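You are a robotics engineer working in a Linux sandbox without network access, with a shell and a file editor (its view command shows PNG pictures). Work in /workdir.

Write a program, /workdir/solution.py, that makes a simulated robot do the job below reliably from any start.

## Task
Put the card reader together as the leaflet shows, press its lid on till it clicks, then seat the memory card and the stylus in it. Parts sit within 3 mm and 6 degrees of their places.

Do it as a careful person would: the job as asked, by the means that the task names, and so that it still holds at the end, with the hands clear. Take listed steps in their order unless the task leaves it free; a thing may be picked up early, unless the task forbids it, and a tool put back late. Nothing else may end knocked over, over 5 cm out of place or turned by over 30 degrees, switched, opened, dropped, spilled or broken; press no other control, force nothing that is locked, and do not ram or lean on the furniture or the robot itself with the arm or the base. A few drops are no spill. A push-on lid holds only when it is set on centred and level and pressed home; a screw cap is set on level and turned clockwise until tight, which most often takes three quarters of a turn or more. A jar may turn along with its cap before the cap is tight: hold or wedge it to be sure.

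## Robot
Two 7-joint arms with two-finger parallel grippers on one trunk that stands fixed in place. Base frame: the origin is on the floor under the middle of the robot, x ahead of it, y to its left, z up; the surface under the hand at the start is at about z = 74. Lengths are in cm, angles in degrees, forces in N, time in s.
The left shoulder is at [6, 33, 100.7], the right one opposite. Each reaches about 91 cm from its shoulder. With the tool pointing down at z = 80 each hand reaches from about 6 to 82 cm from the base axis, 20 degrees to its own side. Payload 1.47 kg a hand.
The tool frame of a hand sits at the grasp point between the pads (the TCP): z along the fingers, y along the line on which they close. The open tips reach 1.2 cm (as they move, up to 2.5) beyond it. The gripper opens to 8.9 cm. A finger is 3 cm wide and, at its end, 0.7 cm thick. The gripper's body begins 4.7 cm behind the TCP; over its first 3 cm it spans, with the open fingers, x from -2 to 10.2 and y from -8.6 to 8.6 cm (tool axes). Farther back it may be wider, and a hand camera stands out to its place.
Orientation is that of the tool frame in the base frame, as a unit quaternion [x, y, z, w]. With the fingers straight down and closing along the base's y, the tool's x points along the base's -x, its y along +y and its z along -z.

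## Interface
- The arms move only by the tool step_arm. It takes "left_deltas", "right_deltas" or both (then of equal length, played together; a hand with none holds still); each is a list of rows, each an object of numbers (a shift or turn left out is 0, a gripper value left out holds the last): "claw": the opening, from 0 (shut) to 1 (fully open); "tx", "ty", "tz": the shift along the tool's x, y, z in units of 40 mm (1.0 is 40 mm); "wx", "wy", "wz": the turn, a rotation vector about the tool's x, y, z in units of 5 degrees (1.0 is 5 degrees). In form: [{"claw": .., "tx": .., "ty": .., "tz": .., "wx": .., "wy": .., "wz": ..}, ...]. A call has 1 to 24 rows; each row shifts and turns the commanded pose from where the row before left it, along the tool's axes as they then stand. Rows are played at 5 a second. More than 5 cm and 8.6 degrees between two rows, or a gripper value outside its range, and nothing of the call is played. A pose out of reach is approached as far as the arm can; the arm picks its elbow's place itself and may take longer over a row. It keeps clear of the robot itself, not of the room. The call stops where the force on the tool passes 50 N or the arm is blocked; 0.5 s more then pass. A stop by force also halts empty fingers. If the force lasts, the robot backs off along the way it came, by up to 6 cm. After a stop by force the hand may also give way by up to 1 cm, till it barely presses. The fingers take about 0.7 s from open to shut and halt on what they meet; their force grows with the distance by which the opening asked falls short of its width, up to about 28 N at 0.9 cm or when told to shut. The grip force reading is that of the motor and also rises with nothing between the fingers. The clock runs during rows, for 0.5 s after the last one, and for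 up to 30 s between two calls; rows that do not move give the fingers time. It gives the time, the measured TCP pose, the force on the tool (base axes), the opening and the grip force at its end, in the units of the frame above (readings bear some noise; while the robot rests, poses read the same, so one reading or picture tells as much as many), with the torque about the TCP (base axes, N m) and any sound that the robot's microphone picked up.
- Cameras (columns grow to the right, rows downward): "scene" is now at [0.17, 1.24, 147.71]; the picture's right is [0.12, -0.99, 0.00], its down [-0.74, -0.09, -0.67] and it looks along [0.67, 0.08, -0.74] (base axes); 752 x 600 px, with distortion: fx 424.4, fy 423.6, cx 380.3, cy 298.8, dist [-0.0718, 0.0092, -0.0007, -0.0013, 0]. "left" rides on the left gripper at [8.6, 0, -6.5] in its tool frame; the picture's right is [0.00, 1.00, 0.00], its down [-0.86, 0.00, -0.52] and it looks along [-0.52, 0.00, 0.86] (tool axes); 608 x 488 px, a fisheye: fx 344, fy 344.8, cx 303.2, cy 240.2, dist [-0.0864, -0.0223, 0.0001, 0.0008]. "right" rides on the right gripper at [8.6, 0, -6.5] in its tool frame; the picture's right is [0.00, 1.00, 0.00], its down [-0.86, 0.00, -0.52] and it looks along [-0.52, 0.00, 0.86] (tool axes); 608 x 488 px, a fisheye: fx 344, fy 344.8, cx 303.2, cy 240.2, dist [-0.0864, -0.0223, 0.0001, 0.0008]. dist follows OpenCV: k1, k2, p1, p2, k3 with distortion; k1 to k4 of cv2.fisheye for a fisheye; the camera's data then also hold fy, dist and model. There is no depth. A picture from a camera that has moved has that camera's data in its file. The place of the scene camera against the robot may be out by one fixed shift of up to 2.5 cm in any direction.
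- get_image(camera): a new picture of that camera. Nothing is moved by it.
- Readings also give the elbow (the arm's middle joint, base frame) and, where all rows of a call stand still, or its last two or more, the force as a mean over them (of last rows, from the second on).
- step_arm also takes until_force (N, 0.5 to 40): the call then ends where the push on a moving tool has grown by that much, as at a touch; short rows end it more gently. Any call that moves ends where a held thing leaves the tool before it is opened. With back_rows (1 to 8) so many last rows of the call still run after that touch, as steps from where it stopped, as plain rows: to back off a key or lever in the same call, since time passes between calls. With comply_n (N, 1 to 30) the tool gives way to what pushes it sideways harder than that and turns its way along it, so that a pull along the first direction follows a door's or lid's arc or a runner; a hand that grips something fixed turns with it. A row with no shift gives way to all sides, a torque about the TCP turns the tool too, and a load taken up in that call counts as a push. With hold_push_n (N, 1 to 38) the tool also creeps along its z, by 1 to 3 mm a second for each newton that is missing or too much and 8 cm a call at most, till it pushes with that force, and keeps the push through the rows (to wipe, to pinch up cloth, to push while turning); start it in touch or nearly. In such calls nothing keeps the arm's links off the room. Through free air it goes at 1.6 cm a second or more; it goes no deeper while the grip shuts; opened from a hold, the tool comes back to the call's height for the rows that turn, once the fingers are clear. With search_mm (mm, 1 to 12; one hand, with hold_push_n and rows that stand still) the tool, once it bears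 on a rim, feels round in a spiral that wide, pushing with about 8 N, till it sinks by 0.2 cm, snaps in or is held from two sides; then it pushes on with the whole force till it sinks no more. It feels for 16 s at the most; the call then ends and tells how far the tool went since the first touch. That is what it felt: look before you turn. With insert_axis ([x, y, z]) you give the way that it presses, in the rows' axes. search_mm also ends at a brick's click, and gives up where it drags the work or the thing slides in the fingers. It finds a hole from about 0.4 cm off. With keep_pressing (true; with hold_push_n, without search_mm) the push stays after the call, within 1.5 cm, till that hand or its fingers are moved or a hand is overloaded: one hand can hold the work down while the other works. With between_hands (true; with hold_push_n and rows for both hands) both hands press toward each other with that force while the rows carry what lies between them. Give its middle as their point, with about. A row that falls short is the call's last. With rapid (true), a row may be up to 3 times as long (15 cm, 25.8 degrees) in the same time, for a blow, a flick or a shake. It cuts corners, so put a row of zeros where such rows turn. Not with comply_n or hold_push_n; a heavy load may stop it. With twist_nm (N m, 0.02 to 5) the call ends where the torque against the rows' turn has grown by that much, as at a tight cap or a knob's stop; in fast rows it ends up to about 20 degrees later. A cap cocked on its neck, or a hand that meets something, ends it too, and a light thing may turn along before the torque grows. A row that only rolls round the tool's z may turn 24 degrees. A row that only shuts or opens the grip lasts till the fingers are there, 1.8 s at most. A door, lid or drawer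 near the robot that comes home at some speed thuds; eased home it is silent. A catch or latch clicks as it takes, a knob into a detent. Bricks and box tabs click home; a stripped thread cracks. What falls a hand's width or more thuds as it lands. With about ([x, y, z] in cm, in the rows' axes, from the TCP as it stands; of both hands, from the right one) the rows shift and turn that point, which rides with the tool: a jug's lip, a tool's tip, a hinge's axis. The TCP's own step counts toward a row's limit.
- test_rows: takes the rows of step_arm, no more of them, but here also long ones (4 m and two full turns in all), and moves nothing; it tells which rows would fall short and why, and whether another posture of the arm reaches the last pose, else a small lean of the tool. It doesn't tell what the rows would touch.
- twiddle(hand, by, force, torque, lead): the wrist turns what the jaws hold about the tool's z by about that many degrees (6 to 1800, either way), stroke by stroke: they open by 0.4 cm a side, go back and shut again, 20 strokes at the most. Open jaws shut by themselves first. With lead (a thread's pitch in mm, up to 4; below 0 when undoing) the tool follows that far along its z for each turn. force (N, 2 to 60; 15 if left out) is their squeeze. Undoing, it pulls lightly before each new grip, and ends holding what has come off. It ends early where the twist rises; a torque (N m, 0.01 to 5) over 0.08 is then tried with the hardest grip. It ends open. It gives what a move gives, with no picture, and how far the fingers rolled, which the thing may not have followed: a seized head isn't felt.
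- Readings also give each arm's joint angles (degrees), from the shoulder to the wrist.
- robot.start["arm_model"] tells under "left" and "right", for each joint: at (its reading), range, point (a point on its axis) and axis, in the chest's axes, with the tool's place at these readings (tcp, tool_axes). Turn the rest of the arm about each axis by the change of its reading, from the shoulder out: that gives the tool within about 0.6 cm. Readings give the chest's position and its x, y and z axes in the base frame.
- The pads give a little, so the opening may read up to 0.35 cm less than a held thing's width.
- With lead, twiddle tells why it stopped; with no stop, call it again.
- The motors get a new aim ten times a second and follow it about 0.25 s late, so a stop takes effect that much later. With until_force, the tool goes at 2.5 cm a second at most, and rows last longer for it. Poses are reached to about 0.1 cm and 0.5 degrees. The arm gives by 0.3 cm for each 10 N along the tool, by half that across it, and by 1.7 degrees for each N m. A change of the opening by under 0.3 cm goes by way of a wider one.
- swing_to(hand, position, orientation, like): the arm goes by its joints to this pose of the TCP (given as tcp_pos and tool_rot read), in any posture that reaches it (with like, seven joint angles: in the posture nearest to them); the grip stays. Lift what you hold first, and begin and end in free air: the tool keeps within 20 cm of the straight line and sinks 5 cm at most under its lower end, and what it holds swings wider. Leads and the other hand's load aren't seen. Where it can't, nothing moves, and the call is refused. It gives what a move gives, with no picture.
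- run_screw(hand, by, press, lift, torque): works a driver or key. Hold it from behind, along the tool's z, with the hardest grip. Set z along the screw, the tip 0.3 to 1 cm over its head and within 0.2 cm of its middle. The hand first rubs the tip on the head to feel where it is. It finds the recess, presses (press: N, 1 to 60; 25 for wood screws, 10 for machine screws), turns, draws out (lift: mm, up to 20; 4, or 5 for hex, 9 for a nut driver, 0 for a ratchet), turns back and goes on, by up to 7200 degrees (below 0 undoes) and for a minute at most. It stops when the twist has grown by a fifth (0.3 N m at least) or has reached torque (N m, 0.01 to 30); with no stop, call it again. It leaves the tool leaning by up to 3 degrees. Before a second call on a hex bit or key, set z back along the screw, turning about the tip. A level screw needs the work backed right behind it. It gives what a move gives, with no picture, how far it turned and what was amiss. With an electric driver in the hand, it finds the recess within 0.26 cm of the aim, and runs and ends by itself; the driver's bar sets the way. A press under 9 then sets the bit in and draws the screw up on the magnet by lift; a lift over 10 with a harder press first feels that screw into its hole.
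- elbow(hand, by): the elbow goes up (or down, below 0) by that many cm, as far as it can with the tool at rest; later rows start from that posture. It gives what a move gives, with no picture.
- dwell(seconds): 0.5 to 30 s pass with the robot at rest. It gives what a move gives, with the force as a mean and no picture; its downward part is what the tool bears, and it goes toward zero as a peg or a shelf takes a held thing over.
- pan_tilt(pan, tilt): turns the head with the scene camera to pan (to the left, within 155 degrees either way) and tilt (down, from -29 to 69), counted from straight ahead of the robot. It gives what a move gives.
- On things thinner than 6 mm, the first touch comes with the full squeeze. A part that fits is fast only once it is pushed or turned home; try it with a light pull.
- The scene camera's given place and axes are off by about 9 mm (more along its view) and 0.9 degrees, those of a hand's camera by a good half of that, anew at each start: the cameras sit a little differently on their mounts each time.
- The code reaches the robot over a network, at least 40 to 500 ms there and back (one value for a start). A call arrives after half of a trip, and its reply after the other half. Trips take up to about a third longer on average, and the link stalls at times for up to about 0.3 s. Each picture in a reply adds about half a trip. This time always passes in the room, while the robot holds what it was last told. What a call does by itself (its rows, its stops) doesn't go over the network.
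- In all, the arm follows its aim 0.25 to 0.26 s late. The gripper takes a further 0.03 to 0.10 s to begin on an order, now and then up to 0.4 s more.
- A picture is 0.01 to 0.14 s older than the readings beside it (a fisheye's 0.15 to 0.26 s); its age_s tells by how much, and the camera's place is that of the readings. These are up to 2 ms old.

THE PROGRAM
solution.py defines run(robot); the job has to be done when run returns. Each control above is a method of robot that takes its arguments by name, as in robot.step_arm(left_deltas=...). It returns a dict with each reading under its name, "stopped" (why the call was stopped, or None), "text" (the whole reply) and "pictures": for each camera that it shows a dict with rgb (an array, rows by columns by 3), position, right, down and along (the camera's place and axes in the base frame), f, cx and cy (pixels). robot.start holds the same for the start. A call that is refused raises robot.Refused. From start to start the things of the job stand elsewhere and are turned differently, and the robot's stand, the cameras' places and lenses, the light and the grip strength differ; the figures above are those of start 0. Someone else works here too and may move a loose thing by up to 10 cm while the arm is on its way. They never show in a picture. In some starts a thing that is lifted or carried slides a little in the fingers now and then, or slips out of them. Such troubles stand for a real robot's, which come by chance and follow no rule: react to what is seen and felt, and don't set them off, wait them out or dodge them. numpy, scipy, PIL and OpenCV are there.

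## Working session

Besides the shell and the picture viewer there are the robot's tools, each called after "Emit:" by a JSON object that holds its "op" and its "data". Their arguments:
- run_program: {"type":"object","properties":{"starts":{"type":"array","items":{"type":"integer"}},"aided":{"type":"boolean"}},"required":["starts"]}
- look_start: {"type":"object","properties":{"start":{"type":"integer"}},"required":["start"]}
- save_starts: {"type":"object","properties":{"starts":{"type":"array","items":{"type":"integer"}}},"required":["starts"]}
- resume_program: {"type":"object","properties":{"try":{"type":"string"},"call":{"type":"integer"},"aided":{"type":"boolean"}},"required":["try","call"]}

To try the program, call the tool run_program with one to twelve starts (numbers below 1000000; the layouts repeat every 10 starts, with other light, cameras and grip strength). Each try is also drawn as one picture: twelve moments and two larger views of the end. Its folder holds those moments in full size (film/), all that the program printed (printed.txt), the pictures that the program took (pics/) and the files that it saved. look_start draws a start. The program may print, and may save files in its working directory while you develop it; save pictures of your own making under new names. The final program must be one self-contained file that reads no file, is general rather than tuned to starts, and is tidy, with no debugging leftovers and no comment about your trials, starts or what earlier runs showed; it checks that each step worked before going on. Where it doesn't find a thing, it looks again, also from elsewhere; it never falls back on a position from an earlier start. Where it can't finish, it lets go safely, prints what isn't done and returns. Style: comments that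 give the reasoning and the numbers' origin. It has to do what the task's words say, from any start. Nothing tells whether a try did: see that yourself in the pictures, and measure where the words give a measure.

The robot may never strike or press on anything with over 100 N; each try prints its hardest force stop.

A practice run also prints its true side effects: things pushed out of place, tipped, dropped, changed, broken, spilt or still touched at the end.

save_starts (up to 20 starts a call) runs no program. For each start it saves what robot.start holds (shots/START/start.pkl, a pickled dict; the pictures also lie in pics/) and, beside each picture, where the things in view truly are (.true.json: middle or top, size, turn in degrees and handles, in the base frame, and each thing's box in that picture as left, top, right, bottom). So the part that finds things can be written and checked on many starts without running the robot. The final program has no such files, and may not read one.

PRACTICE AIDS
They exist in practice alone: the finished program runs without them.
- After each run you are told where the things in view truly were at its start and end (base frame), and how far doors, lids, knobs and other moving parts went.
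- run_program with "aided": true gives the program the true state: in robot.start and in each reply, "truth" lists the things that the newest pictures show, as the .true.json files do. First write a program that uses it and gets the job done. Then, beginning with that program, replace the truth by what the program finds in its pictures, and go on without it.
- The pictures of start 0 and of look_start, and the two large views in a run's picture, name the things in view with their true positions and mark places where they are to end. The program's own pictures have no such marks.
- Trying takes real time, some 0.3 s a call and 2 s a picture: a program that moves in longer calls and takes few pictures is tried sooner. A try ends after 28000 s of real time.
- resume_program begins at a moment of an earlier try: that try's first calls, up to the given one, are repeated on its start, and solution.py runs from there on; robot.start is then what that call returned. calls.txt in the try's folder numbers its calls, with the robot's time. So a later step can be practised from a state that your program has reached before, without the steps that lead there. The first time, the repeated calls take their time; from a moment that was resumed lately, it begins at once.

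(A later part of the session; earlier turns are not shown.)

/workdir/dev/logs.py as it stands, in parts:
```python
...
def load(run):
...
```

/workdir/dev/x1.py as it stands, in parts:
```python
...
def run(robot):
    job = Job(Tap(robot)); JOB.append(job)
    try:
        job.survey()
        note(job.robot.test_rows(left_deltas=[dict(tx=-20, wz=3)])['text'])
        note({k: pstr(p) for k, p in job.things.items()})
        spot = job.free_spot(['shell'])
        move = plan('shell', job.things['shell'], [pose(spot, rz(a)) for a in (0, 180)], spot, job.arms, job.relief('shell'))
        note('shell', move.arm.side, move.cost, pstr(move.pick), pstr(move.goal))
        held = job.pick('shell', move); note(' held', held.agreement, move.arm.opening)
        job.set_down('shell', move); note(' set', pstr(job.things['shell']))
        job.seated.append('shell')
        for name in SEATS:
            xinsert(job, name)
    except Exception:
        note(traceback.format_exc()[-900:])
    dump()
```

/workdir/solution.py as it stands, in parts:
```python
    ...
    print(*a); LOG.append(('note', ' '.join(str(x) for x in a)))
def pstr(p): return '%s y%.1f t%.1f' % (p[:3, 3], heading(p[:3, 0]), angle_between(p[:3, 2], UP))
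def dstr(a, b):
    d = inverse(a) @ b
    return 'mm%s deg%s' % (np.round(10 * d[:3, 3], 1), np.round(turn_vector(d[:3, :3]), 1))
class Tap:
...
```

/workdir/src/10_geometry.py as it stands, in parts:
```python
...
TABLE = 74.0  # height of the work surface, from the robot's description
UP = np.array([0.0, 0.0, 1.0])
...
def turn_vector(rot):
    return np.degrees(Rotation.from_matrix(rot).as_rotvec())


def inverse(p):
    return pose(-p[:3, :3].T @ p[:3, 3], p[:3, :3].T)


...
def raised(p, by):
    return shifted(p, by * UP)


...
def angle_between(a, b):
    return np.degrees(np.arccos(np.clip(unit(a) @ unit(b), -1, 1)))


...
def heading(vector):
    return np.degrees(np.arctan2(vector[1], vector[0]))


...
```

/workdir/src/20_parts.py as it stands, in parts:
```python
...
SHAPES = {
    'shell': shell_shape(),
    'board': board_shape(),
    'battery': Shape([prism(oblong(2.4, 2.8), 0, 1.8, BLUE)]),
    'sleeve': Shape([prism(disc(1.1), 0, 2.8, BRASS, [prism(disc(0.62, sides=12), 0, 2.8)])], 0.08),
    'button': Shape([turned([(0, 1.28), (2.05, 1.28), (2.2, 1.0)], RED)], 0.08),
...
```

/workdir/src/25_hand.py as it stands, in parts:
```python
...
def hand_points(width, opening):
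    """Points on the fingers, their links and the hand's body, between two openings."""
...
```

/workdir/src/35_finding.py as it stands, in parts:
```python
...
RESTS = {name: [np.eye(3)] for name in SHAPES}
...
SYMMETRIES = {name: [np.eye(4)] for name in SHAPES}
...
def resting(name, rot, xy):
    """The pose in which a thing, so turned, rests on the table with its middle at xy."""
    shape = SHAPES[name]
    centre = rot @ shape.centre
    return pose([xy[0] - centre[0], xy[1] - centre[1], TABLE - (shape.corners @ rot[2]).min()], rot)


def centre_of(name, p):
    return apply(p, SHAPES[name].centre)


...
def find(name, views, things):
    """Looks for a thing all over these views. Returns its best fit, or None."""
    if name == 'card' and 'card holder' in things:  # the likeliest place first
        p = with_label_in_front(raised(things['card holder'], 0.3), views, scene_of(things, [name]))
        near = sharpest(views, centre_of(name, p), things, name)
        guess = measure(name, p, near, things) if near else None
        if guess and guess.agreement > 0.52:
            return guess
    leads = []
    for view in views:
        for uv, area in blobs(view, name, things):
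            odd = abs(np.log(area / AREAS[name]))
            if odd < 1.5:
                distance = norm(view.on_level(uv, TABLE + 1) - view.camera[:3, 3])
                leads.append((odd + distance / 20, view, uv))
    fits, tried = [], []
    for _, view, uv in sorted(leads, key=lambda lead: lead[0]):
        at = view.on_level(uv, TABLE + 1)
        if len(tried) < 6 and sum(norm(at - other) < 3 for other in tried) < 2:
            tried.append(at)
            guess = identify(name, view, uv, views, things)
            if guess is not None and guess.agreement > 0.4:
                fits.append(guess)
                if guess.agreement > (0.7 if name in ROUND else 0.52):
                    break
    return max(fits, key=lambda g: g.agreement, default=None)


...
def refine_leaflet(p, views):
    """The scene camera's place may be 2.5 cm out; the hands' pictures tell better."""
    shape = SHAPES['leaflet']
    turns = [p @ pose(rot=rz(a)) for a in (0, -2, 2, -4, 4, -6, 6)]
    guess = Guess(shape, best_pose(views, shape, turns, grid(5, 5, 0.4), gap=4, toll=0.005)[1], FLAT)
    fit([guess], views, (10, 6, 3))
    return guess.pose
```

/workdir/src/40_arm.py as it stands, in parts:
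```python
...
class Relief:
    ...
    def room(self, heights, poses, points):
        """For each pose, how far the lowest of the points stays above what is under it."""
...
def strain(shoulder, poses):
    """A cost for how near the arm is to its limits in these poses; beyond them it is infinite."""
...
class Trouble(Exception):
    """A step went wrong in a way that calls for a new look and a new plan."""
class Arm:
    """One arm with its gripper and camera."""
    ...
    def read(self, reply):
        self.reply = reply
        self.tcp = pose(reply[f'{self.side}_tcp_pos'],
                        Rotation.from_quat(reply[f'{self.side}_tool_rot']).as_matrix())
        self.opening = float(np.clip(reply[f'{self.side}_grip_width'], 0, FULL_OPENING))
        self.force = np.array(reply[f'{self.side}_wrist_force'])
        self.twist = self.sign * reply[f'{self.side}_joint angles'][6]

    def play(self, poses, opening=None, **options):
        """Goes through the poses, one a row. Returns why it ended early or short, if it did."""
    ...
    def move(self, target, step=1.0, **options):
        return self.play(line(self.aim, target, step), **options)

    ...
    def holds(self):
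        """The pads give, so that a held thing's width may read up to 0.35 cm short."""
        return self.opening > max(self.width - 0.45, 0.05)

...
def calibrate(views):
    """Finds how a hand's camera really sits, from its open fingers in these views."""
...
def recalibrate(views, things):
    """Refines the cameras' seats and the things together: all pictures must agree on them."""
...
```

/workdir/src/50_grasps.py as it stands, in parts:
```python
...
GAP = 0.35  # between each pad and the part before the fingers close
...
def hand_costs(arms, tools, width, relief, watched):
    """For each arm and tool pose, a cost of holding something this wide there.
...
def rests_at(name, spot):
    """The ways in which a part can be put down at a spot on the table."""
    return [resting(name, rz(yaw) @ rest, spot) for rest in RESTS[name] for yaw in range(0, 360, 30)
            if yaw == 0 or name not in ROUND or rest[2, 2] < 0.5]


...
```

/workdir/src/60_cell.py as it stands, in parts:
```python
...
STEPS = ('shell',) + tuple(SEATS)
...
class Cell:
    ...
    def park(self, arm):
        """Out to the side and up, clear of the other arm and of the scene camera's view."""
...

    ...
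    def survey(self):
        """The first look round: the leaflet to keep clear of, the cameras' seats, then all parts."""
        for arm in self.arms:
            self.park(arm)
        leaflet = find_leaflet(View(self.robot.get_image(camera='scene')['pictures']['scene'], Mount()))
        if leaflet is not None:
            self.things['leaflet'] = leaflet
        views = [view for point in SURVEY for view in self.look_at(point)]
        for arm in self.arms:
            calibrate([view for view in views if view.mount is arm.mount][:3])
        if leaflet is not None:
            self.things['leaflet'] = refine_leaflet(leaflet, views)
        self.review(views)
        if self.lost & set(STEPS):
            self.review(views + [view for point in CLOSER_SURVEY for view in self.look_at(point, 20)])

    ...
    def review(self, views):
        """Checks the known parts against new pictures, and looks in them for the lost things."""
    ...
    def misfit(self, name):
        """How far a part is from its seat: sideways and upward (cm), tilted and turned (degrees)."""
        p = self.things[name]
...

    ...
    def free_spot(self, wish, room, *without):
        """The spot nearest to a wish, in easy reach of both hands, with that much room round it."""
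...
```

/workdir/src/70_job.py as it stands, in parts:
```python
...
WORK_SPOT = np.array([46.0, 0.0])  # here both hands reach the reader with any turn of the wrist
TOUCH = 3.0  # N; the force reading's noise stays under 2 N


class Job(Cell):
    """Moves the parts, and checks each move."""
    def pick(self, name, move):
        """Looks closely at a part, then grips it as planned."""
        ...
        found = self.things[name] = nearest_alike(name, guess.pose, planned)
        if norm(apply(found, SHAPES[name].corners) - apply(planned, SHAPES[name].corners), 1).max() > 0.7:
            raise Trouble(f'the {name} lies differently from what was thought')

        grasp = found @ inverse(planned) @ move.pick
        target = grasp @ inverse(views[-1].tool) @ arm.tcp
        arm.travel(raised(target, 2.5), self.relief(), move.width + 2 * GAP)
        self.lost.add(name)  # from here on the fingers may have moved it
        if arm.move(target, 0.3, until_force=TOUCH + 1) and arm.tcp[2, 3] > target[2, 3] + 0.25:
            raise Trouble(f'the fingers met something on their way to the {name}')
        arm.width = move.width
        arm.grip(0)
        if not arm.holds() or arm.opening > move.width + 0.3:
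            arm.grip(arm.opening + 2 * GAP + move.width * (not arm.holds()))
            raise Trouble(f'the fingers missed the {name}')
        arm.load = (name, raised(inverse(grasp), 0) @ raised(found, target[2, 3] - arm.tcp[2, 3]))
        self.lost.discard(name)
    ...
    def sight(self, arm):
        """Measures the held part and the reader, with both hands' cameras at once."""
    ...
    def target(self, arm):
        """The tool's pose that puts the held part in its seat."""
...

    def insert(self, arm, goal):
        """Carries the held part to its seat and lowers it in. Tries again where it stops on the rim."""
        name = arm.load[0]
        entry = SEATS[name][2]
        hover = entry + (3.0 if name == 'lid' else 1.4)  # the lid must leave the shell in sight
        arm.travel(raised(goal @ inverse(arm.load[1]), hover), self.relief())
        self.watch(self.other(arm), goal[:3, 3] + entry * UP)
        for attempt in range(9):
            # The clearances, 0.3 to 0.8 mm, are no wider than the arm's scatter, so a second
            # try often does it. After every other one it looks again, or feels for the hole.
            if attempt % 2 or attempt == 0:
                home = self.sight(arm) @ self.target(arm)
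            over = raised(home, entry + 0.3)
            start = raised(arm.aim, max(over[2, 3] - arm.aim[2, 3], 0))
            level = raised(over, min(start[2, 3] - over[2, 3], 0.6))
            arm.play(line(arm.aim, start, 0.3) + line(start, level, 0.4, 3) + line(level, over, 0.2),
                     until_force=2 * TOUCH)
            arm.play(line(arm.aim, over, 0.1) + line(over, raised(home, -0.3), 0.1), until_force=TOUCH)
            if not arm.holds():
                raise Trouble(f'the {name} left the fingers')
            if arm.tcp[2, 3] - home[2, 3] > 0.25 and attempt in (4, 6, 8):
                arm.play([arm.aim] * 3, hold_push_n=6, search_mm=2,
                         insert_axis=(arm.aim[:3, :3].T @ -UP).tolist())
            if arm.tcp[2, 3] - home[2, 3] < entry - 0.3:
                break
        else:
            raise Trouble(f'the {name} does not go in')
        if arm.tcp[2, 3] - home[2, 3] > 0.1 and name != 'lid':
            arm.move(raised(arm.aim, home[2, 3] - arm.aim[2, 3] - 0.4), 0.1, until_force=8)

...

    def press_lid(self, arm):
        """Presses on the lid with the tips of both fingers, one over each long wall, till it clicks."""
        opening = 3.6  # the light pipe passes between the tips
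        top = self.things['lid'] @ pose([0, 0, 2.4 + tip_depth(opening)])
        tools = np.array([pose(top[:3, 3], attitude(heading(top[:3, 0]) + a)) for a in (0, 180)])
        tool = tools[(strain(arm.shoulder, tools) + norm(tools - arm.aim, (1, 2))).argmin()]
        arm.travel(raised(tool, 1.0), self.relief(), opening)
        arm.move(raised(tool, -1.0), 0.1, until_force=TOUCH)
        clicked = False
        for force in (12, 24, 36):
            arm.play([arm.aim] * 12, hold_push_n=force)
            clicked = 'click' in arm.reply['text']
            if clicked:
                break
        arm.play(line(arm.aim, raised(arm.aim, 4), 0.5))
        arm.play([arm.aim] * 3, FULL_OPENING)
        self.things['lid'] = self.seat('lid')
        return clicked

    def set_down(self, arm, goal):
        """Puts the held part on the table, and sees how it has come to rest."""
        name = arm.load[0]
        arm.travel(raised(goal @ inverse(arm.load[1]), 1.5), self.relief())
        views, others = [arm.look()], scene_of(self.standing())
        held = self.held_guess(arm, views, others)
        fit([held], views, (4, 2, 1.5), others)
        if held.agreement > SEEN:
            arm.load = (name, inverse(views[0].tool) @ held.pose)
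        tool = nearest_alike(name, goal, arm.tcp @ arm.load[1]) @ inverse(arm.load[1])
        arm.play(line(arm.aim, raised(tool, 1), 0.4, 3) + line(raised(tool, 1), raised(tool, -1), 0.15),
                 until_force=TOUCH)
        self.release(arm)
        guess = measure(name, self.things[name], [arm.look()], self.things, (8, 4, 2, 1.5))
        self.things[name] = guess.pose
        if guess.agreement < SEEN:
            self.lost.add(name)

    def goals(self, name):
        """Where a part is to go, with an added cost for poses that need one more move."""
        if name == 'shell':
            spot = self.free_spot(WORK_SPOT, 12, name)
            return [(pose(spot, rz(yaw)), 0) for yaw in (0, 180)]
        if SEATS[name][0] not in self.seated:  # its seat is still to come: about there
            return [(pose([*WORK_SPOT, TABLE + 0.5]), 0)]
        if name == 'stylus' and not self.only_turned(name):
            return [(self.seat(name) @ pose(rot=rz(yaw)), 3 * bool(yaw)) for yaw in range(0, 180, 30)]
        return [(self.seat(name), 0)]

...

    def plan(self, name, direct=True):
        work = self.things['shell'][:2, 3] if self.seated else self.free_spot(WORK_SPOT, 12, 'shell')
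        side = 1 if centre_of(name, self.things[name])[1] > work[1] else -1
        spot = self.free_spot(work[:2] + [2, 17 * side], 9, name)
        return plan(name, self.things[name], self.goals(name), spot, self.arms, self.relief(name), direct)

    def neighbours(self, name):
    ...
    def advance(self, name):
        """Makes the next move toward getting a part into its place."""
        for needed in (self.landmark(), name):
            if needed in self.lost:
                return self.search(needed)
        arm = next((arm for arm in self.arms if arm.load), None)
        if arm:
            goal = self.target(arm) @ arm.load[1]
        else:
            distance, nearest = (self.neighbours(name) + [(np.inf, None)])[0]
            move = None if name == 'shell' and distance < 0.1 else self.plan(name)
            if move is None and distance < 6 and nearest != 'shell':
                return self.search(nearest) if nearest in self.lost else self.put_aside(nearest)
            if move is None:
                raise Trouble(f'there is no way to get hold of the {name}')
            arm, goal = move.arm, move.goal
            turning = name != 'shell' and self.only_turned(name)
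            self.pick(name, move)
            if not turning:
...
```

```bash
cd /workdir && sed -i "s/raised(things\['card holder'\], 0.3)/raised(things['card holder'], 0.4)/" src/35_finding.py && python - <<'EOF'
p='src/60_cell.py';s=open(p).read()
s=s.replace('''        for arm in self.arms:
            calibrate([view for view in views if view.mount is arm.mount][:3])
        if leaflet is not None:
            self.things['leaflet'] = refine_leaflet(leaflet, views)
        self.review(views)
        if self.lost & set(STEPS):
''','''        for arm in self.arms:
            calibrate([view for view in views if view.mount is arm.mount])
        if leaflet is not None:
            self.things['leaflet'] = refine_leaflet(leaflet, views)
        self.review(views)
        recalibrate(views, self.things)
        if self.lost & set(STEPS):
''')
open(p,'w').write(s)
p='src/70_job.py';s=open(p).read()
s=s.replace('''    def plan(self, name, direct=True):
        work = self.things['shell'][:2, 3] if self.seated else self.free_spot(WORK_SPOT, 12, 'shell')
        side = 1 if centre_of(name, self.things[name])[1] > work[1] else -1
        spot = self.free_spot(work[:2] + [2, 17 * side], 9, name)
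        return plan(name, self.things[name], self.goals(name), spot, self.arms, self.relief(name), direct)
''','''    def spare_spot(self, name):
        """A free spot for a part to wait on, beside the place of the work."""
        work = self.things['shell'][:2, 3] if self.seated else self.free_spot(WORK_SPOT, 12, 'shell')
        side = 1 if centre_of(name, self.things[name])[1] > work[1] else -1
        return self.free_spot(work[:2] + [2, 17 * side], 9, name)

    def plan(self, name, direct=True):
        return plan(name, self.things[name], self.goals(name), self.spare_spot(name), self.arms,
                    self.relief(name), direct)
''')
s=s.replace('''    def goals(self, name):''','''    def unload(self, arm):
        """Puts what a hand holds on a free spot, in the way of resting that is easiest to reach."""
        name, in_hand = arm.load
        spot = self.spare_spot(name)
        goals = np.array([rest @ turn for rest in rests_at(name, spot) for turn in SYMMETRIES[name]])
        costs = hand_costs([arm], goals @ inverse(in_hand), arm.width, self.relief(), False)[0]
        as_held = resting(name, (arm.tcp @ in_hand)[:3, :3], spot)
        self.set_down(arm, goals[costs.argmin()] if np.isfinite(costs.min()) else as_held)

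    def goals(self, name):''')
s=s.replace('''        arm = next((arm for arm in self.arms if arm.load), None)
        if arm:
            goal = self.target(arm) @ arm.load[1]
        else:''','''        arm = next((arm for arm in self.arms if arm.load), None)
        if arm:
            if arm.load[0] != name or name == 'shell' or not self.can_seat(arm):
                return self.unload(arm)
            goal = self.target(arm) @ arm.load[1]
        else:''')
s=s.replace('''    def insert(self, arm, goal):''','''    def can_seat(self, arm):
        """Whether the arm reaches, and the fingers have room, with the part held as it now is."""
        tool, relief = self.target(arm)[None], self.relief()
        tips, links, body = hand_points(arm.width, arm.width + 2 * GAP)
        return (np.isfinite(strain(arm.shoulder, tool)[0])
                and relief.room(relief.tight, tool, np.vstack([tips, links, body]))[0] > -0.12)

    def insert(self, arm, goal):''')
s=s.replace('''                home = self.sight(arm) @ self.target(arm)
''','''                home = self.sight(arm) @ self.target(arm)
                if not self.can_seat(arm):
                    raise Trouble(f'the {name} has slid too far in the fingers')
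''')
s+='''
    def recover(self):
        """After trouble: notes what the hands still hold, and lifts them out of the work."""
        for arm in self.arms:
            arm.play([arm.aim] * 2)
            if arm.load and not arm.holds():
                name, in_hand = arm.load
                self.things[name] = resting(name, RESTS[name][0], (arm.tcp @ in_hand)[:2, 3])
                self.lost.add(name)
                arm.load = None
            arm.move(raised(arm.aim, np.clip(TABLE + 12 - arm.aim[2, 3], 0, 4)), 0.4)
            if arm.load:
                self.things[arm.load[0]] = arm.tcp @ arm.load[1]

    def still_to_do(self):
        return [name for name in STEPS if name not in self.seated]

    def work(self):
        """Takes the steps in their order; gives up where one of them keeps going wrong."""
        self.survey()
        tries = dict.fromkeys(STEPS, 0)
        while self.still_to_do() and max(tries.values()) < MOST_TRIES:
            name = self.still_to_do()[0]
            tries[name] += 1
            try:
                self.advance(name)
            except (Trouble, self.robot.Refused) as trouble:
                print(f'{name}: {trouble}')
                self.recover()

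    def withdraw(self):
        """Puts down what is still held, and takes both hands clear."""
        for arm in self.arms:
            if arm.load:
                self.unload(arm)
        for arm in self.arms:
            self.park(arm)


def run(robot):
    job = Job(robot)
    for stage in (job.work, job.withdraw):
        try:
            stage()
        except (Trouble, robot.Refused) as trouble:
            print(trouble)
            job.recover()
    missing = job.still_to_do()
    print('Not in place: ' + ', '.join(missing) if missing else 'The card reader is put together.')
'''
s=s.replace('''TOUCH = 3.0  # N; the force reading's noise stays under 2 N
''','''TOUCH = 3.0  # N; the force reading's noise stays under 2 N
MOST_TRIES = 14  # moves and searches for one part; one to three do when nothing goes wrong
''')
open(p,'w').write(s)
EOF
cat > dev/debug.py <<'EOF'


# ======================= development only =======================
import pickle, traceback, time
np.set_printoptions(precision=2, suppress=True, linewidth=170)
LOG, JOB, _print = [], [], print
OUT = open('notes.txt', 'w')
def note(*a):
    s = ' '.join(str(x) for x in a); LOG.append(('note', s)); OUT.write('[%d] %s\n' % (JOB[0].robot.n if JOB else 0, s)); OUT.flush()
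def print(*a):
    _print(*a); note('!!', *a)
def pstr(p): return '%s y%.1f t%.1f' % (p[:3, 3], heading(p[:3, 0]), angle_between(p[:3, 2], UP))
def dstr(a, b):
    d = inverse(a) @ b
    return 'mm%s deg%s' % (np.round(10 * d[:3, 3], 1), np.round(turn_vector(d[:3, :3]), 1))
class Tap:
    def __init__(s, robot): s.r = robot; s.start = robot.start; s.Refused = robot.Refused; s.n = 0; s.truth = {}
    def __getattr__(s, k):
        f = getattr(s.r, k)
        def call(**kw):
            r = f(**kw); s.n += 1
            for t in r.get('truth') or []: s.truth[t['name']] = t
            LOG.append(('call', s.n, k, {a: (b if not a.endswith('deltas') else len(b)) for a, b in kw.items()}, {a: b for a, b in r.items() if a != 'pictures'}))
            odd = [l for l in r['text'].split('\n') if not l.startswith(('time_s', 'left', 'right', 'chest', 'head pan', 'stopped', 'age_s')) and l.strip()]
            if odd and k != 'get_image': note('   TEXT', odd)
            opt = {a: b for a, b in kw.items() if a in ('until_force', 'hold_push_n', 'search_mm')}
            if r.get('stopped') or 'hold_push_n' in opt:
                side = 'left' if 'left_deltas' in kw else 'right'
                note('   stop', opt, np.array(r[side + '_tcp_pos']), 'F', r[side + '_wrist_force'], 'w', r[side + '_grip_width'], (r.get('stopped') or '').split(';')[0].replace('the force on the tool changed by as much as was asked', 'touch'))
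            return r
        return call
_look = Arm.look
def look(s):
    v = _look(s); v.n = s.robot.n; v.side = s.side
    pic = dict(rgb=cv2.imencode('.png', v.rgb)[1], given=v.given, tool=v.tool, error=v.mount.error, focal=v.focal, middle=v.middle, dist=v.dist, n=v.n, side=v.side,
               hand=[(float(np.abs(s.corners[:, 1]).max()), p) for s, p in v.hand[::2]])
    LOG.append(('view', pic, {k: p.copy() for k, p in JOB[0].things.items()}, s.load, list(JOB[0].seated), set(JOB[0].lost)))
    return v
Arm.look = look
def dump(): pickle.dump(LOG, open('log.pkl', 'wb'))
def watch(cls, name, before=None, after=None):
    f = getattr(cls, name)
    def g(s, *a, **k):
        if before: before(s, *a, **k)
        t = time.process_time(); r = f(s, *a, **k); s.dt = time.process_time() - t
        if after: after(s, r, *a, **k)
        return r
    setattr(cls, name, g)
def _things(s):
    for n, p in s.things.items(): note('   ', n, pstr(p), 'LOST' * (n in s.lost))
    note('   lost', s.lost, 'cpu %.0f' % s.dt)
watch(Job, 'survey', None, lambda s, r: (_things(s), note('mounts', *[np.r_[a.mount.error[:3, 3], turn_vector(a.mount.error[:3, :3])] for a in s.arms])))
watch(Job, 'advance', lambda s, n: note('== advance', n, 'lost', s.lost, 't %.0f' % s.arms[0].reply['time_s']))
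watch(Job, 'search', lambda s, n: note('search', n), lambda s, r, n: note('  found', pstr(s.things[n]), 'cpu %.0f' % s.dt))
watch(Job, 'plan', None, lambda s, r, n, direct=True: note('plan', n, None if r is None else (r.arm.side, 'w%.2f' % r.width, 'cost %.1f' % r.cost, 'final' * r.final, 'tilt %.0f->%.0f' % (angle_between(r.pick[:3, 2], -UP), angle_between((r.goal @ r.grasp)[:3, 2], -UP)), 'goal ' + pstr(r.goal)), 'cpu %.0f' % s.dt))
watch(Job, 'pick', None, lambda s, r, n, m: note('picked', n, pstr(s.things[n]), 'w %.2f' % m.arm.opening, 'vs plan', dstr(inverse(m.grasp), m.arm.load[1])))
def _pre_sight(s, arm): s.was = (arm.load[1].copy(), s.things['shell'].copy())
watch(Job, 'sight', _pre_sight, lambda s, r, arm: note(' sight held', dstr(s.was[0], arm.load[1]), 'reader', dstr(s.was[1], s.things['shell']), 'home', (r @ s.target(arm))[:3, 3]))
watch(Job, 'insert', None, lambda s, r, arm, g: note(' inserted at', arm.tcp[:3, 3]))
watch(Job, 'set_down', None, lambda s, r, arm, g: note('set down; goal', pstr(g), 'lost', s.lost))
watch(Job, 'inspect', None, lambda s, r, n, arm: note('inspect', n, r, np.array(s.misfit(n)), 'lost', s.lost, 'seated', s.seated))
watch(Job, 'press_lid', None, lambda s, r, arm: note('pressed lid', r))
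watch(Job, 'unload', lambda s, arm: note('unload'))
_fit = fit
def fit(guesses, views, *a, **k):
    r = _fit(guesses, views, *a, **k)
    import sys
    who = sys._getframe(1).f_code.co_name
    if who in ('sight', 'inspect', 'set_down'):
        names = {id(v): k for k, v in SHAPES.items()}
        note('  fit', who, ' '.join('%s %.2f/%d' % (names[id(g.shape)], g.agreement, g.in_sight) for g in guesses))
    return r
_init = Job.__init__
def _new(s, robot): JOB.append(s); _init(s, robot)
Job.__init__ = _new
_run = run
def run(robot):
    t = time.time()
    try: (globals().get('experiment') or _run)(Tap(robot))
    except Exception: print(traceback.format_exc())
    finally: _print('calls', JOB[0].robot.n, 'real %.0f' % (time.time() - t), 'cpu %.0f' % time.process_time()); dump()
EOF
cat dev/build.sh; dev/build.sh dev/debug.py; python -c "import solution"
```

```text
#!/bin/bash
cd /workdir; cat src/*.py "$@" > solution.py; python -c "import solution" && rm -rf __pycache__
```

Emit:
{"op": "run_program", "data": {"starts": [6,7,0]}}

```text
start 6: the program ran to its end; ended at 665 s after 285 calls; force stops 0; side effects: none; picture: runs/009_start6/film.png
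truly, at the start (base frame, cm): reader shell middle [62.9, -3.3, 74.6], turned 49.0 degrees; circuit board middle [52.0, 18.8, 74.8], turned -179.0 degrees; battery pack middle [50.4, 10.8, 74.9], turned 57.0 degrees; brass sleeve middle [55.1, -24.6, 75.4], turned 76.0 degrees; red button middle [40.6, -25.0, 75.1], turned 152.0 degrees; light pipe middle [64.1, -15.5, 75.2], turned -133.0 degrees; memory card middle [67.0, -18.5, 76.0], turned -90.0 degrees; reader stylus tool middle [57.9, -17.4, 75.0], turned -81.0 degrees; reader lid middle [65.1, 31.4, 75.2], turned 161.0 degrees
truly, at the end (base frame, cm): reader shell middle [46.2, -2.3, 74.6], turned -1.0 degrees; circuit board middle [44.8, -2.3, 75.5], turned -1.0 degrees; battery pack middle [49.1, -3.1, 75.2], turned -1.0 degrees; brass sleeve middle [49.2, -0.8, 75.7], turned -85.0 degrees; red button middle [43.5, -3.1, 76.4], turned -161.0 degrees; light pipe middle [54.1, -6.1, 74.5], turned -43.0 degrees; memory card middle [67.0, -18.5, 76.0], turned -90.0 degrees; reader stylus tool middle [57.9, -17.4, 75.0], turned -81.0 degrees; reader lid middle [65.1, 31.4, 75.2], turned 161.0 degrees
sleeve: the right arm did not arrive: stopped in row 10 (right hand): the held thing left the tool; the commanded pose is now the measured one
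button: the button has slid too far in the fingers
button: the left arm did not arrive: fell short
button: the left arm did not arrive: fell short
button: the button left the fingers
pipe: the right arm did not arrive: stopped in row 24 (right hand): the held thing left the tool; the commanded pose is now the measured one
pipe: there is no way to get hold of the pipe
pipe: there is no way to get hold of the pipe
pipe: there is no way to get hold of the pipe
pipe: there is no way to get hold of the pipe
pipe: there is no way to get hold of the pipe
pipe: there is no way to get hold of the pipe
pipe: there is no way to get hold of the pipe
pipe: there is no way to get hold of the pipe
pipe: there is no way to get hold of the pipe
pipe: there is no way to get hold of the pipe
pipe: there is no way to get hold of the pipe
pipe: there is no way to get hold of the pipe
Not in place: pipe, lid, card, stylus
calls 285 real 517 cpu 125

start 7: the program ran to its end; ended at 536 s after 228 calls; force stops 1, the hardest at 50 N; side effects: rd seat is still touched; picture: runs/009_start7/film.png
truly, at the start (base frame, cm): reader shell middle [44.7, -11.9, 74.6], turned 78.0 degrees; circuit board middle [70.4, 5.5, 74.8], turned -146.0 degrees; battery pack middle [58.3, 6.6, 74.9], turned 120.0 degrees; brass sleeve middle [67.4, -4.6, 75.4], turned 93.0 degrees; red button middle [72.7, 11.3, 75.1], turned 18.0 degrees; light pipe middle [58.7, -6.4, 75.2], turned 32.0 degrees; memory card middle [72.0, -13.5, 76.0], turned -90.0 degrees; reader stylus tool middle [85.6, -24.5, 75.0], turned 28.0 degrees; reader lid middle [50.9, 16.5, 75.2], turned -72.0 degrees
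truly, at the end (base frame, cm): reader shell middle [46.0, 0.3, 74.6], turned 2.0 degrees; circuit board middle [44.6, 0.3, 75.5], turned 2.0 degrees; battery pack middle [49.0, -0.4, 75.2], turned 2.0 degrees; brass sleeve middle [42.0, 9.1, 82.2], turned -142.0 degrees; red button middle [72.7, 11.3, 75.1], turned 18.0 degrees; light pipe middle [58.7, -6.4, 75.2], turned 32.0 degrees; memory card middle [72.0, -13.5, 76.0], turned -90.0 degrees; reader stylus tool middle [85.6, -24.5, 75.0], turned 28.0 degrees; reader lid middle [50.9, 16.5, 75.2], turned -72.0 degrees; leaflet middle [93.2, -1.8, 87.3], turned -83.0 degrees
sleeve: the sleeve does not go in
sleeve: the right arm did not arrive: fell short
sleeve: the right arm did not arrive: fell short
sleeve: the right arm did not arrive: fell short
sleeve: the right arm did not arrive: fell short
sleeve: the right arm did not arrive: fell short
sleeve: the right arm did not arrive: fell short
sleeve: the right arm did not arrive: fell short
sleeve: the right arm did not arrive: fell short
sleeve: the right arm did not arrive: fell short
sleeve: the right arm did not arrive: fell short
sleeve: the right arm did not arrive: fell short
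sleeve: the right arm did not arrive: fell short
the right arm did not arrive: stopped in row 17 (right hand): the force on the tool passed its limit at 50 N (the readings are from after the stop) (hand on the other arm); the commanded pose is now the measured one
Not in place: sleeve, button, pipe, lid, card, stylus
calls 228 real 432 cpu 82

start 0: the program ran to its end; ended at 745 s after 338 calls; force stops 0; side effects: none; picture: runs/009_start0/film.png
truly, at the start (base frame, cm): reader shell middle [67.7, -1.1, 74.6], turned -98.0 degrees; circuit board middle [58.3, -1.9, 74.8], turned -156.0 degrees; battery pack middle [53.8, 14.2, 74.9], turned -7.0 degrees; brass sleeve middle [49.3, -4.8, 75.4], turned -64.0 degrees; red button middle [52.3, -0.2, 75.1], turned 164.0 degrees; light pipe middle [68.4, -18.6, 75.2], turned -106.0 degrees; memory card middle [72.0, -13.5, 76.0], turned -90.0 degrees; reader stylus tool middle [68.7, -2.4, 75.6], turned -13.0 degrees; reader lid middle [72.2, 12.4, 75.2], turned -98.0 degrees
truly, at the end (base frame, cm): reader shell middle [40.1, 4.1, 74.6], turned -1.0 degrees; circuit board middle [38.7, 4.1, 75.5], turned -1.0 degrees; battery pack middle [43.0, 3.3, 75.2], turned 179.0 degrees; brass sleeve middle [43.1, 5.6, 75.7], turned -68.0 degrees; red button middle [37.4, 3.3, 76.4], turned 145.0 degrees; light pipe middle [50.9, -6.7, 75.2], turned -111.0 degrees; memory card middle [72.0, -13.5, 76.0], turned -90.0 degrees; reader stylus tool middle [42.1, -13.2, 75.0], turned 60.0 degrees; reader lid middle [72.2, 12.4, 75.2], turned -98.0 degrees
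shell: the right arm did not arrive: fell short
pipe: the pipe has slid too far in the fingers
pipe: the pipe has slid too far in the fingers
pipe: the pipe has slid too far in the fingers
pipe: the pipe has slid too far in the fingers
pipe: the pipe has slid too far in the fingers
pipe: the pipe has slid too far in the fingers
pipe: the pipe has slid too far in the fingers
Not in place: pipe, lid, card, stylus
calls 338 real 603 cpu 118
```

```bash
cd /workdir; cut -c1-210 runs/009_start6/notes.txt
```

```text
[20]     leaflet [78.42 -2.46 74.08] y-80.3 t0.0 
[20]     stand [ 67.49 -29.95  74.04] y90.0 t0.0 
[20]     rack [ 58.95 -24.88  74.  ] y90.1 t0.0 
[20]     cradle [57.44 10.03 74.02] y90.0 t0.0 
[20]     card holder [ 66.97 -18.45  73.99] y90.3 t0.0 
[20]     lid [65.1  31.41 73.92] y160.6 t0.0 
[20]     battery [50.42 10.78 74.04] y57.6 t0.0 
[20]     board [51.97 18.82 73.97] y-179.1 t0.0 
[20]     button [ 40.49 -24.93  74.02] y-0.6 t3.0 
[20]     pipe [ 64.07 -15.48  74.03] y-13.7 t0.0 
[20]     card [ 66.88 -18.4   74.41] y-89.7 t1.4 
[20]     sleeve [ 55.08 -24.54  74.02] y-21.4 t0.0 
[20]     stylus [ 61.23 -16.73  75.07] y-80.4 t90.0 
[20]     shell [62.87 -3.27 74.02] y48.8 t0.0 
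[20]    lost set() cpu 42
[20] mounts [-0.22  0.43  0.26 -0.37  0.05 -0.38] [ 0.29  0.69 -0.91 -0.1   0.43 -0.36]
[20] == advance shell lost set() t 33
[20] plan shell ('left', 'w5.00', 'cost 4.0', 'final', 'tilt 0->0', 'goal [46. -2. 74.] y0.0 t0.0') cpu 1
[28] picked shell [62.96 -3.25 73.91] y48.8 t0.0 w 5.01 vs plan mm[ 0.   0.  -0.9] deg[ 0.  0. -0.]
[31]   fit set_down shell 0.62/454
[32]    stop {'until_force': 3.0} [46.04 -2.13 76.9 ] F [-0.7, -1.4, -0.3] w 5.01 stopped in row 11 (left hand): touch
[36] set down; goal [46. -2. 74.] y0.0 t0.0 lost set()
[36] == advance board lost set() t 110
[36] plan board ('left', 'w0.78', 'cost 4.0', 'final', 'tilt 0->0', 'goal [44.64 -2.09 74.65] y0.1 t0.0') cpu 1
[44] picked board [51.91 18.94 73.89] y-179.0 t0.0 w 0.79 vs plan mm[ 0.   0.  -0.1] deg[ 0. -0. -0.]
[51]   fit sight board 0.74/755 shell 0.57/524
[51]  sight held mm[-1.   0.3  1. ] deg[-0.1  0.   0.3] reader mm[ 0.2  0.1 -0.1] deg[ 0.  -0.   0.2] home [43.37 -0.93 77.88]
[53]    stop {'until_force': 3.0} [43.44 -1.01 77.88] F [1.0, -0.1, 0.1] w 0.79 stopped in row 14 (left hand): touch
[53]  inserted at [43.44 -1.01 77.88]
[58]   fit inspect board 0.74/884 shell 0.67/749
[58] inspect board True [0.04 0.02 0.26 0.1 ] lost set() seated ['shell']
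[58] == advance battery lost set() t 160
[58] plan battery ('right', 'w2.80', 'cost 3.9', 'final', 'tilt 0->0', 'goal [49.02 -2.92 74.23] y0.1 t0.0') cpu 3
[67] picked battery [50.31 10.71 73.93] y56.9 t0.0 w 2.82 vs plan mm[-0.   0.   1.3] deg[-0.  0. -0.]
[73]   fit sight battery 0.59/141 board 0.68/599 shell 0.47/556
[73]  sight held mm[-1.5 -0.4 -0.1] deg[0.3 1.4 0.3] reader mm[-1.8 -1.4 -0.4] deg[-0.1  0.  -1.5] home [49.37 -3.15 77.74]
[75]    stop {'until_force': 3.0} [49.46 -3.11 77.88] F [0.0, -0.3, 0.4] w 2.82 stopped in row 12 (right hand): touch
[76]    stop {'until_force': 8} [49.47 -3.11 77.88] F [0.3, 0.1, 0.8] w 2.82 stopped in row 6 (right hand): touch
[76]  inserted at [49.47 -3.11 77.88]
[81]   fit inspect battery 0.91/173 board 0.67/876 shell 0.58/670
[81] inspect battery True [ 0.01 -0.04  0.83  0.43] lost set() seated ['shell', 'board']
[81] == advance sleeve lost set() t 201
[81] plan sleeve ('right', 'w1.10', 'cost 5.2', 'final', 'tilt 0->0', 'goal [49.   -0.8  74.23] y178.7 t0.0') cpu 2
[90] picked sleeve [ 54.99 -24.57  73.94] y-21.4 t0.0 w 1.08 vs plan mm[-0.   0.  -1.3] deg[  0.  -0. 135.]
[92]    stop {} [ 52.98 -16.84  82.31] F [0.3, 0.4, 0.3] w 0.0 stopped in row 10 (right hand): the held thing left the tool
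[92] !! sleeve: the right arm did not arrive: stopped in row 10 (right hand): the held thing left the tool; the commanded pose is now the measured one
[96] == advance sleeve lost {'sleeve'} t 248
[96] search sleeve
[100]   found [ 54.26 -21.73  74.02] y-9.1 t0.0 cpu 2
[100] == advance sleeve lost set() t 248
[100] plan sleeve ('right', 'w1.10', 'cost 4.6', 'final', 'tilt 0->0', 'goal [49.07 -0.81 74.23] y178.7 t0.0') cpu 3
[107] picked sleeve [ 54.32 -21.66  73.97] y-9.1 t0.0 w 1.04 vs plan mm[-0.  -0.  -0.1] deg[  0.  -0. -75.]
[114]   fit sight sleeve 0.72/196 board 0.79/656 shell 0.59/577
[114]  sight held mm[-0.1  0.7  0.8] deg[-0.3  0.1 -0. ] reader mm[ 0.1 -0.6  0. ] deg[-0.  -0.   0.3] home [49.13 -0.74 78.69]
[116]    stop {'until_force': 3.0} [49.21 -0.78 78.73] F [0.2, 0.2, 0.8] w 1.0 stopped in row 13 (right hand): touch
[116]  inserted at [49.21 -0.78 78.73]
[121]   fit inspect sleeve 0.74/267 board 0.79/717 shell 0.59/601
[121] inspect sleeve True [0.04 0.02 0.28 0.  ] lost set() seated ['shell', 'board', 'battery']
[121] == advance button lost set() t 295
[121] plan button ('left', 'w1.28', 'cost 4.4', 'final', 'tilt 0->0', 'goal [43.45 -3.06 75.27] y-1.2 t0.0') cpu 2
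[130] picked button [ 40.58 -24.9   73.91] y10.4 t0.0 w 1.27 vs plan mm[-0.   0.   0.4] deg[  0.  -0. -90.]
[136]   fit sight button 0.38/209 board 0.62/727
[136]  sight held mm[-0.1 -3.4  5.1] deg[-4.9  0.1 -0. ] reader mm[0.8 1.1 0. ] deg[ 0.   0.  -0.1] home [43.49 -2.99 78.52]
[136] !! button: the button has slid too far in the fingers
[138]    stop {} [43.36 -3.07 83.73] F [0.8, -0.2, -0.1] w 0.0 stopped in row 9 (left hand): the held thing left the tool
[140] == advance button lost set() t 353
[140] unload
[141] !! button: the left arm did not arrive: fell short
[145] == advance button lost {'button'} t 363
[145] search button
[146] !! button: the left arm did not arrive: fell short
[150] == advance button lost {'button'} t 372
[150] search button
[155]   found [39.27 -4.02 74.72] y97.3 t90.0 cpu 2
[155] == advance button lost set() t 376
[155] plan button ('right', 'w1.28', 'cost 11.6', 'final', 'tilt 60->30', 'goal [43.48 -3.02 75.21] y-1.5 t0.0') cpu 2
[162] picked button [39.25 -3.99 74.5 ] y94.8 t82.6 w 1.32 vs plan mm[-0.5 -0.   0.1] deg[ 0. -0. -0.]
[169]   fit sight button 0.51/215 board 0.66/795
[169]  sight held mm[-1.3  1.  -0.4] deg[ 0.6  8.9 -0.3] reader mm[ 1.4 -0.   0. ] deg[-0.  -0.   0.1] home [41.16 -2.98 78.03]
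[170]    stop {'until_force': 6.0} [41.18 -2.97 79.2 ] F [-0.7, 0.3, -0.7] w 0.01 stopped in row 7 (right hand): touch
[171]    stop {'until_force': 3.0} [41.03 -3.05 77.76] F [0.1, -0.3, -0.1] w 0.01 stopped in row 16 (right hand): touch
[171] !! button: the button left the fingers
[175] == advance button lost {'button'} t 430
[175] search button
[182]   found [49.03 -8.94 74.49] y101.9 t90.0 cpu 2
[182] == advance button lost set() t 452
[182] plan button ('left', 'w1.28', 'cost 16.7', '', 'tilt 0->0', 'goal [ 44.45 -19.95  74.65] y60.0 t90.0') cpu 3
[190] picked button [49.06 -8.88 74.58] y96.0 t90.0 w 1.25 vs plan mm[-0.6 -0.   0. ] deg[0. 0. 0.]
[193]   fit set_down button 0.65/118
[194]    stop {'until_force': 3.0} [ 45.06 -19.19  76.8 ] F [-1.0, 0.0, 0.5] w 1.25 stopped in row 15 (left hand): touch
[198] set down; goal [ 44.45 -19.95  74.65] y60.0 t90.0 lost set()
[198] == advance button lost set() t 494
[198] plan button ('left', 'w1.28', 'cost 11.0', 'final', 'tilt 60->30', 'goal [43.51 -2.93 75.25] y-1.3 t0.0') cpu 3
[205] picked button [ 44.41 -20.32  74.54] y52.0 t90.0 w 1.31 vs plan mm[ 0.5  0.  -0. ] deg[ 0. -0. -0.]
[211]   fit sight button 0.66/247 board 0.74/719
[211]  sight held mm[-0.   0.6 -0.8] deg[ 0.5 -0.7 -0.2] reader mm[ 1.  -0.8  0. ] deg[ 0.   0.  -0.1] home [41.47 -2.95 78.41]
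[213]    stop {'until_force': 3.0} [41.4  -3.02 78.5 ] F [-0.4, 0.9, 0.4] w 1.31 stopped in row 12 (left hand): touch
[213]  inserted at [41.4  -3.02 78.5 ]
[218]   fit inspect button 0.88/334 board 0.76/620
[218] inspect button True [0.05 0.04 0.09 0.  ] lost set() seated ['shell', 'board', 'battery', 'sleeve']
[218] == advance pipe lost set() t 538
[218] plan pipe ('right', 'w0.98', 'cost 5.2', 'final', 'tilt 0->0', 'goal [45.59 -3.19 74.83] y178.7 t0.0') cpu 2
[226] picked pipe [ 64.01 -15.41  73.96] y-6.0 t0.0 w 1.03 vs plan mm[-0.   0.  -1.5] deg[   0.    0. -135.]
[228]    stop {} [49.24 -5.63 83.13] F [0.6, 1.1, 0.3] w 0.01 stopped in row 24 (right hand): the held thing left the tool
[228] !! pipe: the right arm did not arrive: stopped in row 24 (right hand): the held thing left the tool; the commanded pose is now the measured one
[232] == advance pipe lost {'pipe'} t 571
[232] search pipe
[236]   found [53.25 -6.98 74.46] y-128.8 t90.0 cpu 2
[236] == advance pipe lost set() t 571
[236] plan pipe None cpu 2
[236] !! pipe: there is no way to get hold of the pipe
[240] == advance pipe lost set() t 586
[240] plan pipe None cpu 2
[240] !! pipe: there is no way to get hold of the pipe
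[244] == advance pipe lost set() t 593
[244] plan pipe None cpu 2
[244] !! pipe: there is no way to get hold of the pipe
[248] == advance pipe lost set() t 599
[248] plan pipe None cpu 2
[248] !! pipe: there is no way to get hold of the pipe
[252] == advance pipe lost set() t 606
[252] plan pipe None cpu 2
[252] !! pipe: there is no way to get hold of the pipe
[256] == advance pipe lost set() t 612
[256] plan pipe None cpu 2
[256] !! pipe: there is no way to get hold of the pipe
[260] == advance pipe lost set() t 619
[260] plan pipe None cpu 2
[260] !! pipe: there is no way to get hold of the pipe
[264] == advance pipe lost set() t 626
[264] plan pipe None cpu 3
[264] !! pipe: there is no way to get hold of the pipe
[268] == advance pipe lost set() t 633
[268] plan pipe None cpu 2
[268] !! pipe: there is no way to get hold of the pipe
[272] == advance pipe lost set() t 640
[272] plan pipe None cpu 2
[272] !! pipe: there is no way to get hold of the pipe
[276] == advance pipe lost set() t 646
[276] plan pipe None cpu 2
[276] !! pipe: there is no way to get hold of the pipe
[280] == advance pipe lost set() t 653
[280] plan pipe None cpu 2
[280] !! pipe: there is no way to get hold of the pipe
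[285] !! Not in place: pipe, lid, card, stylus
```

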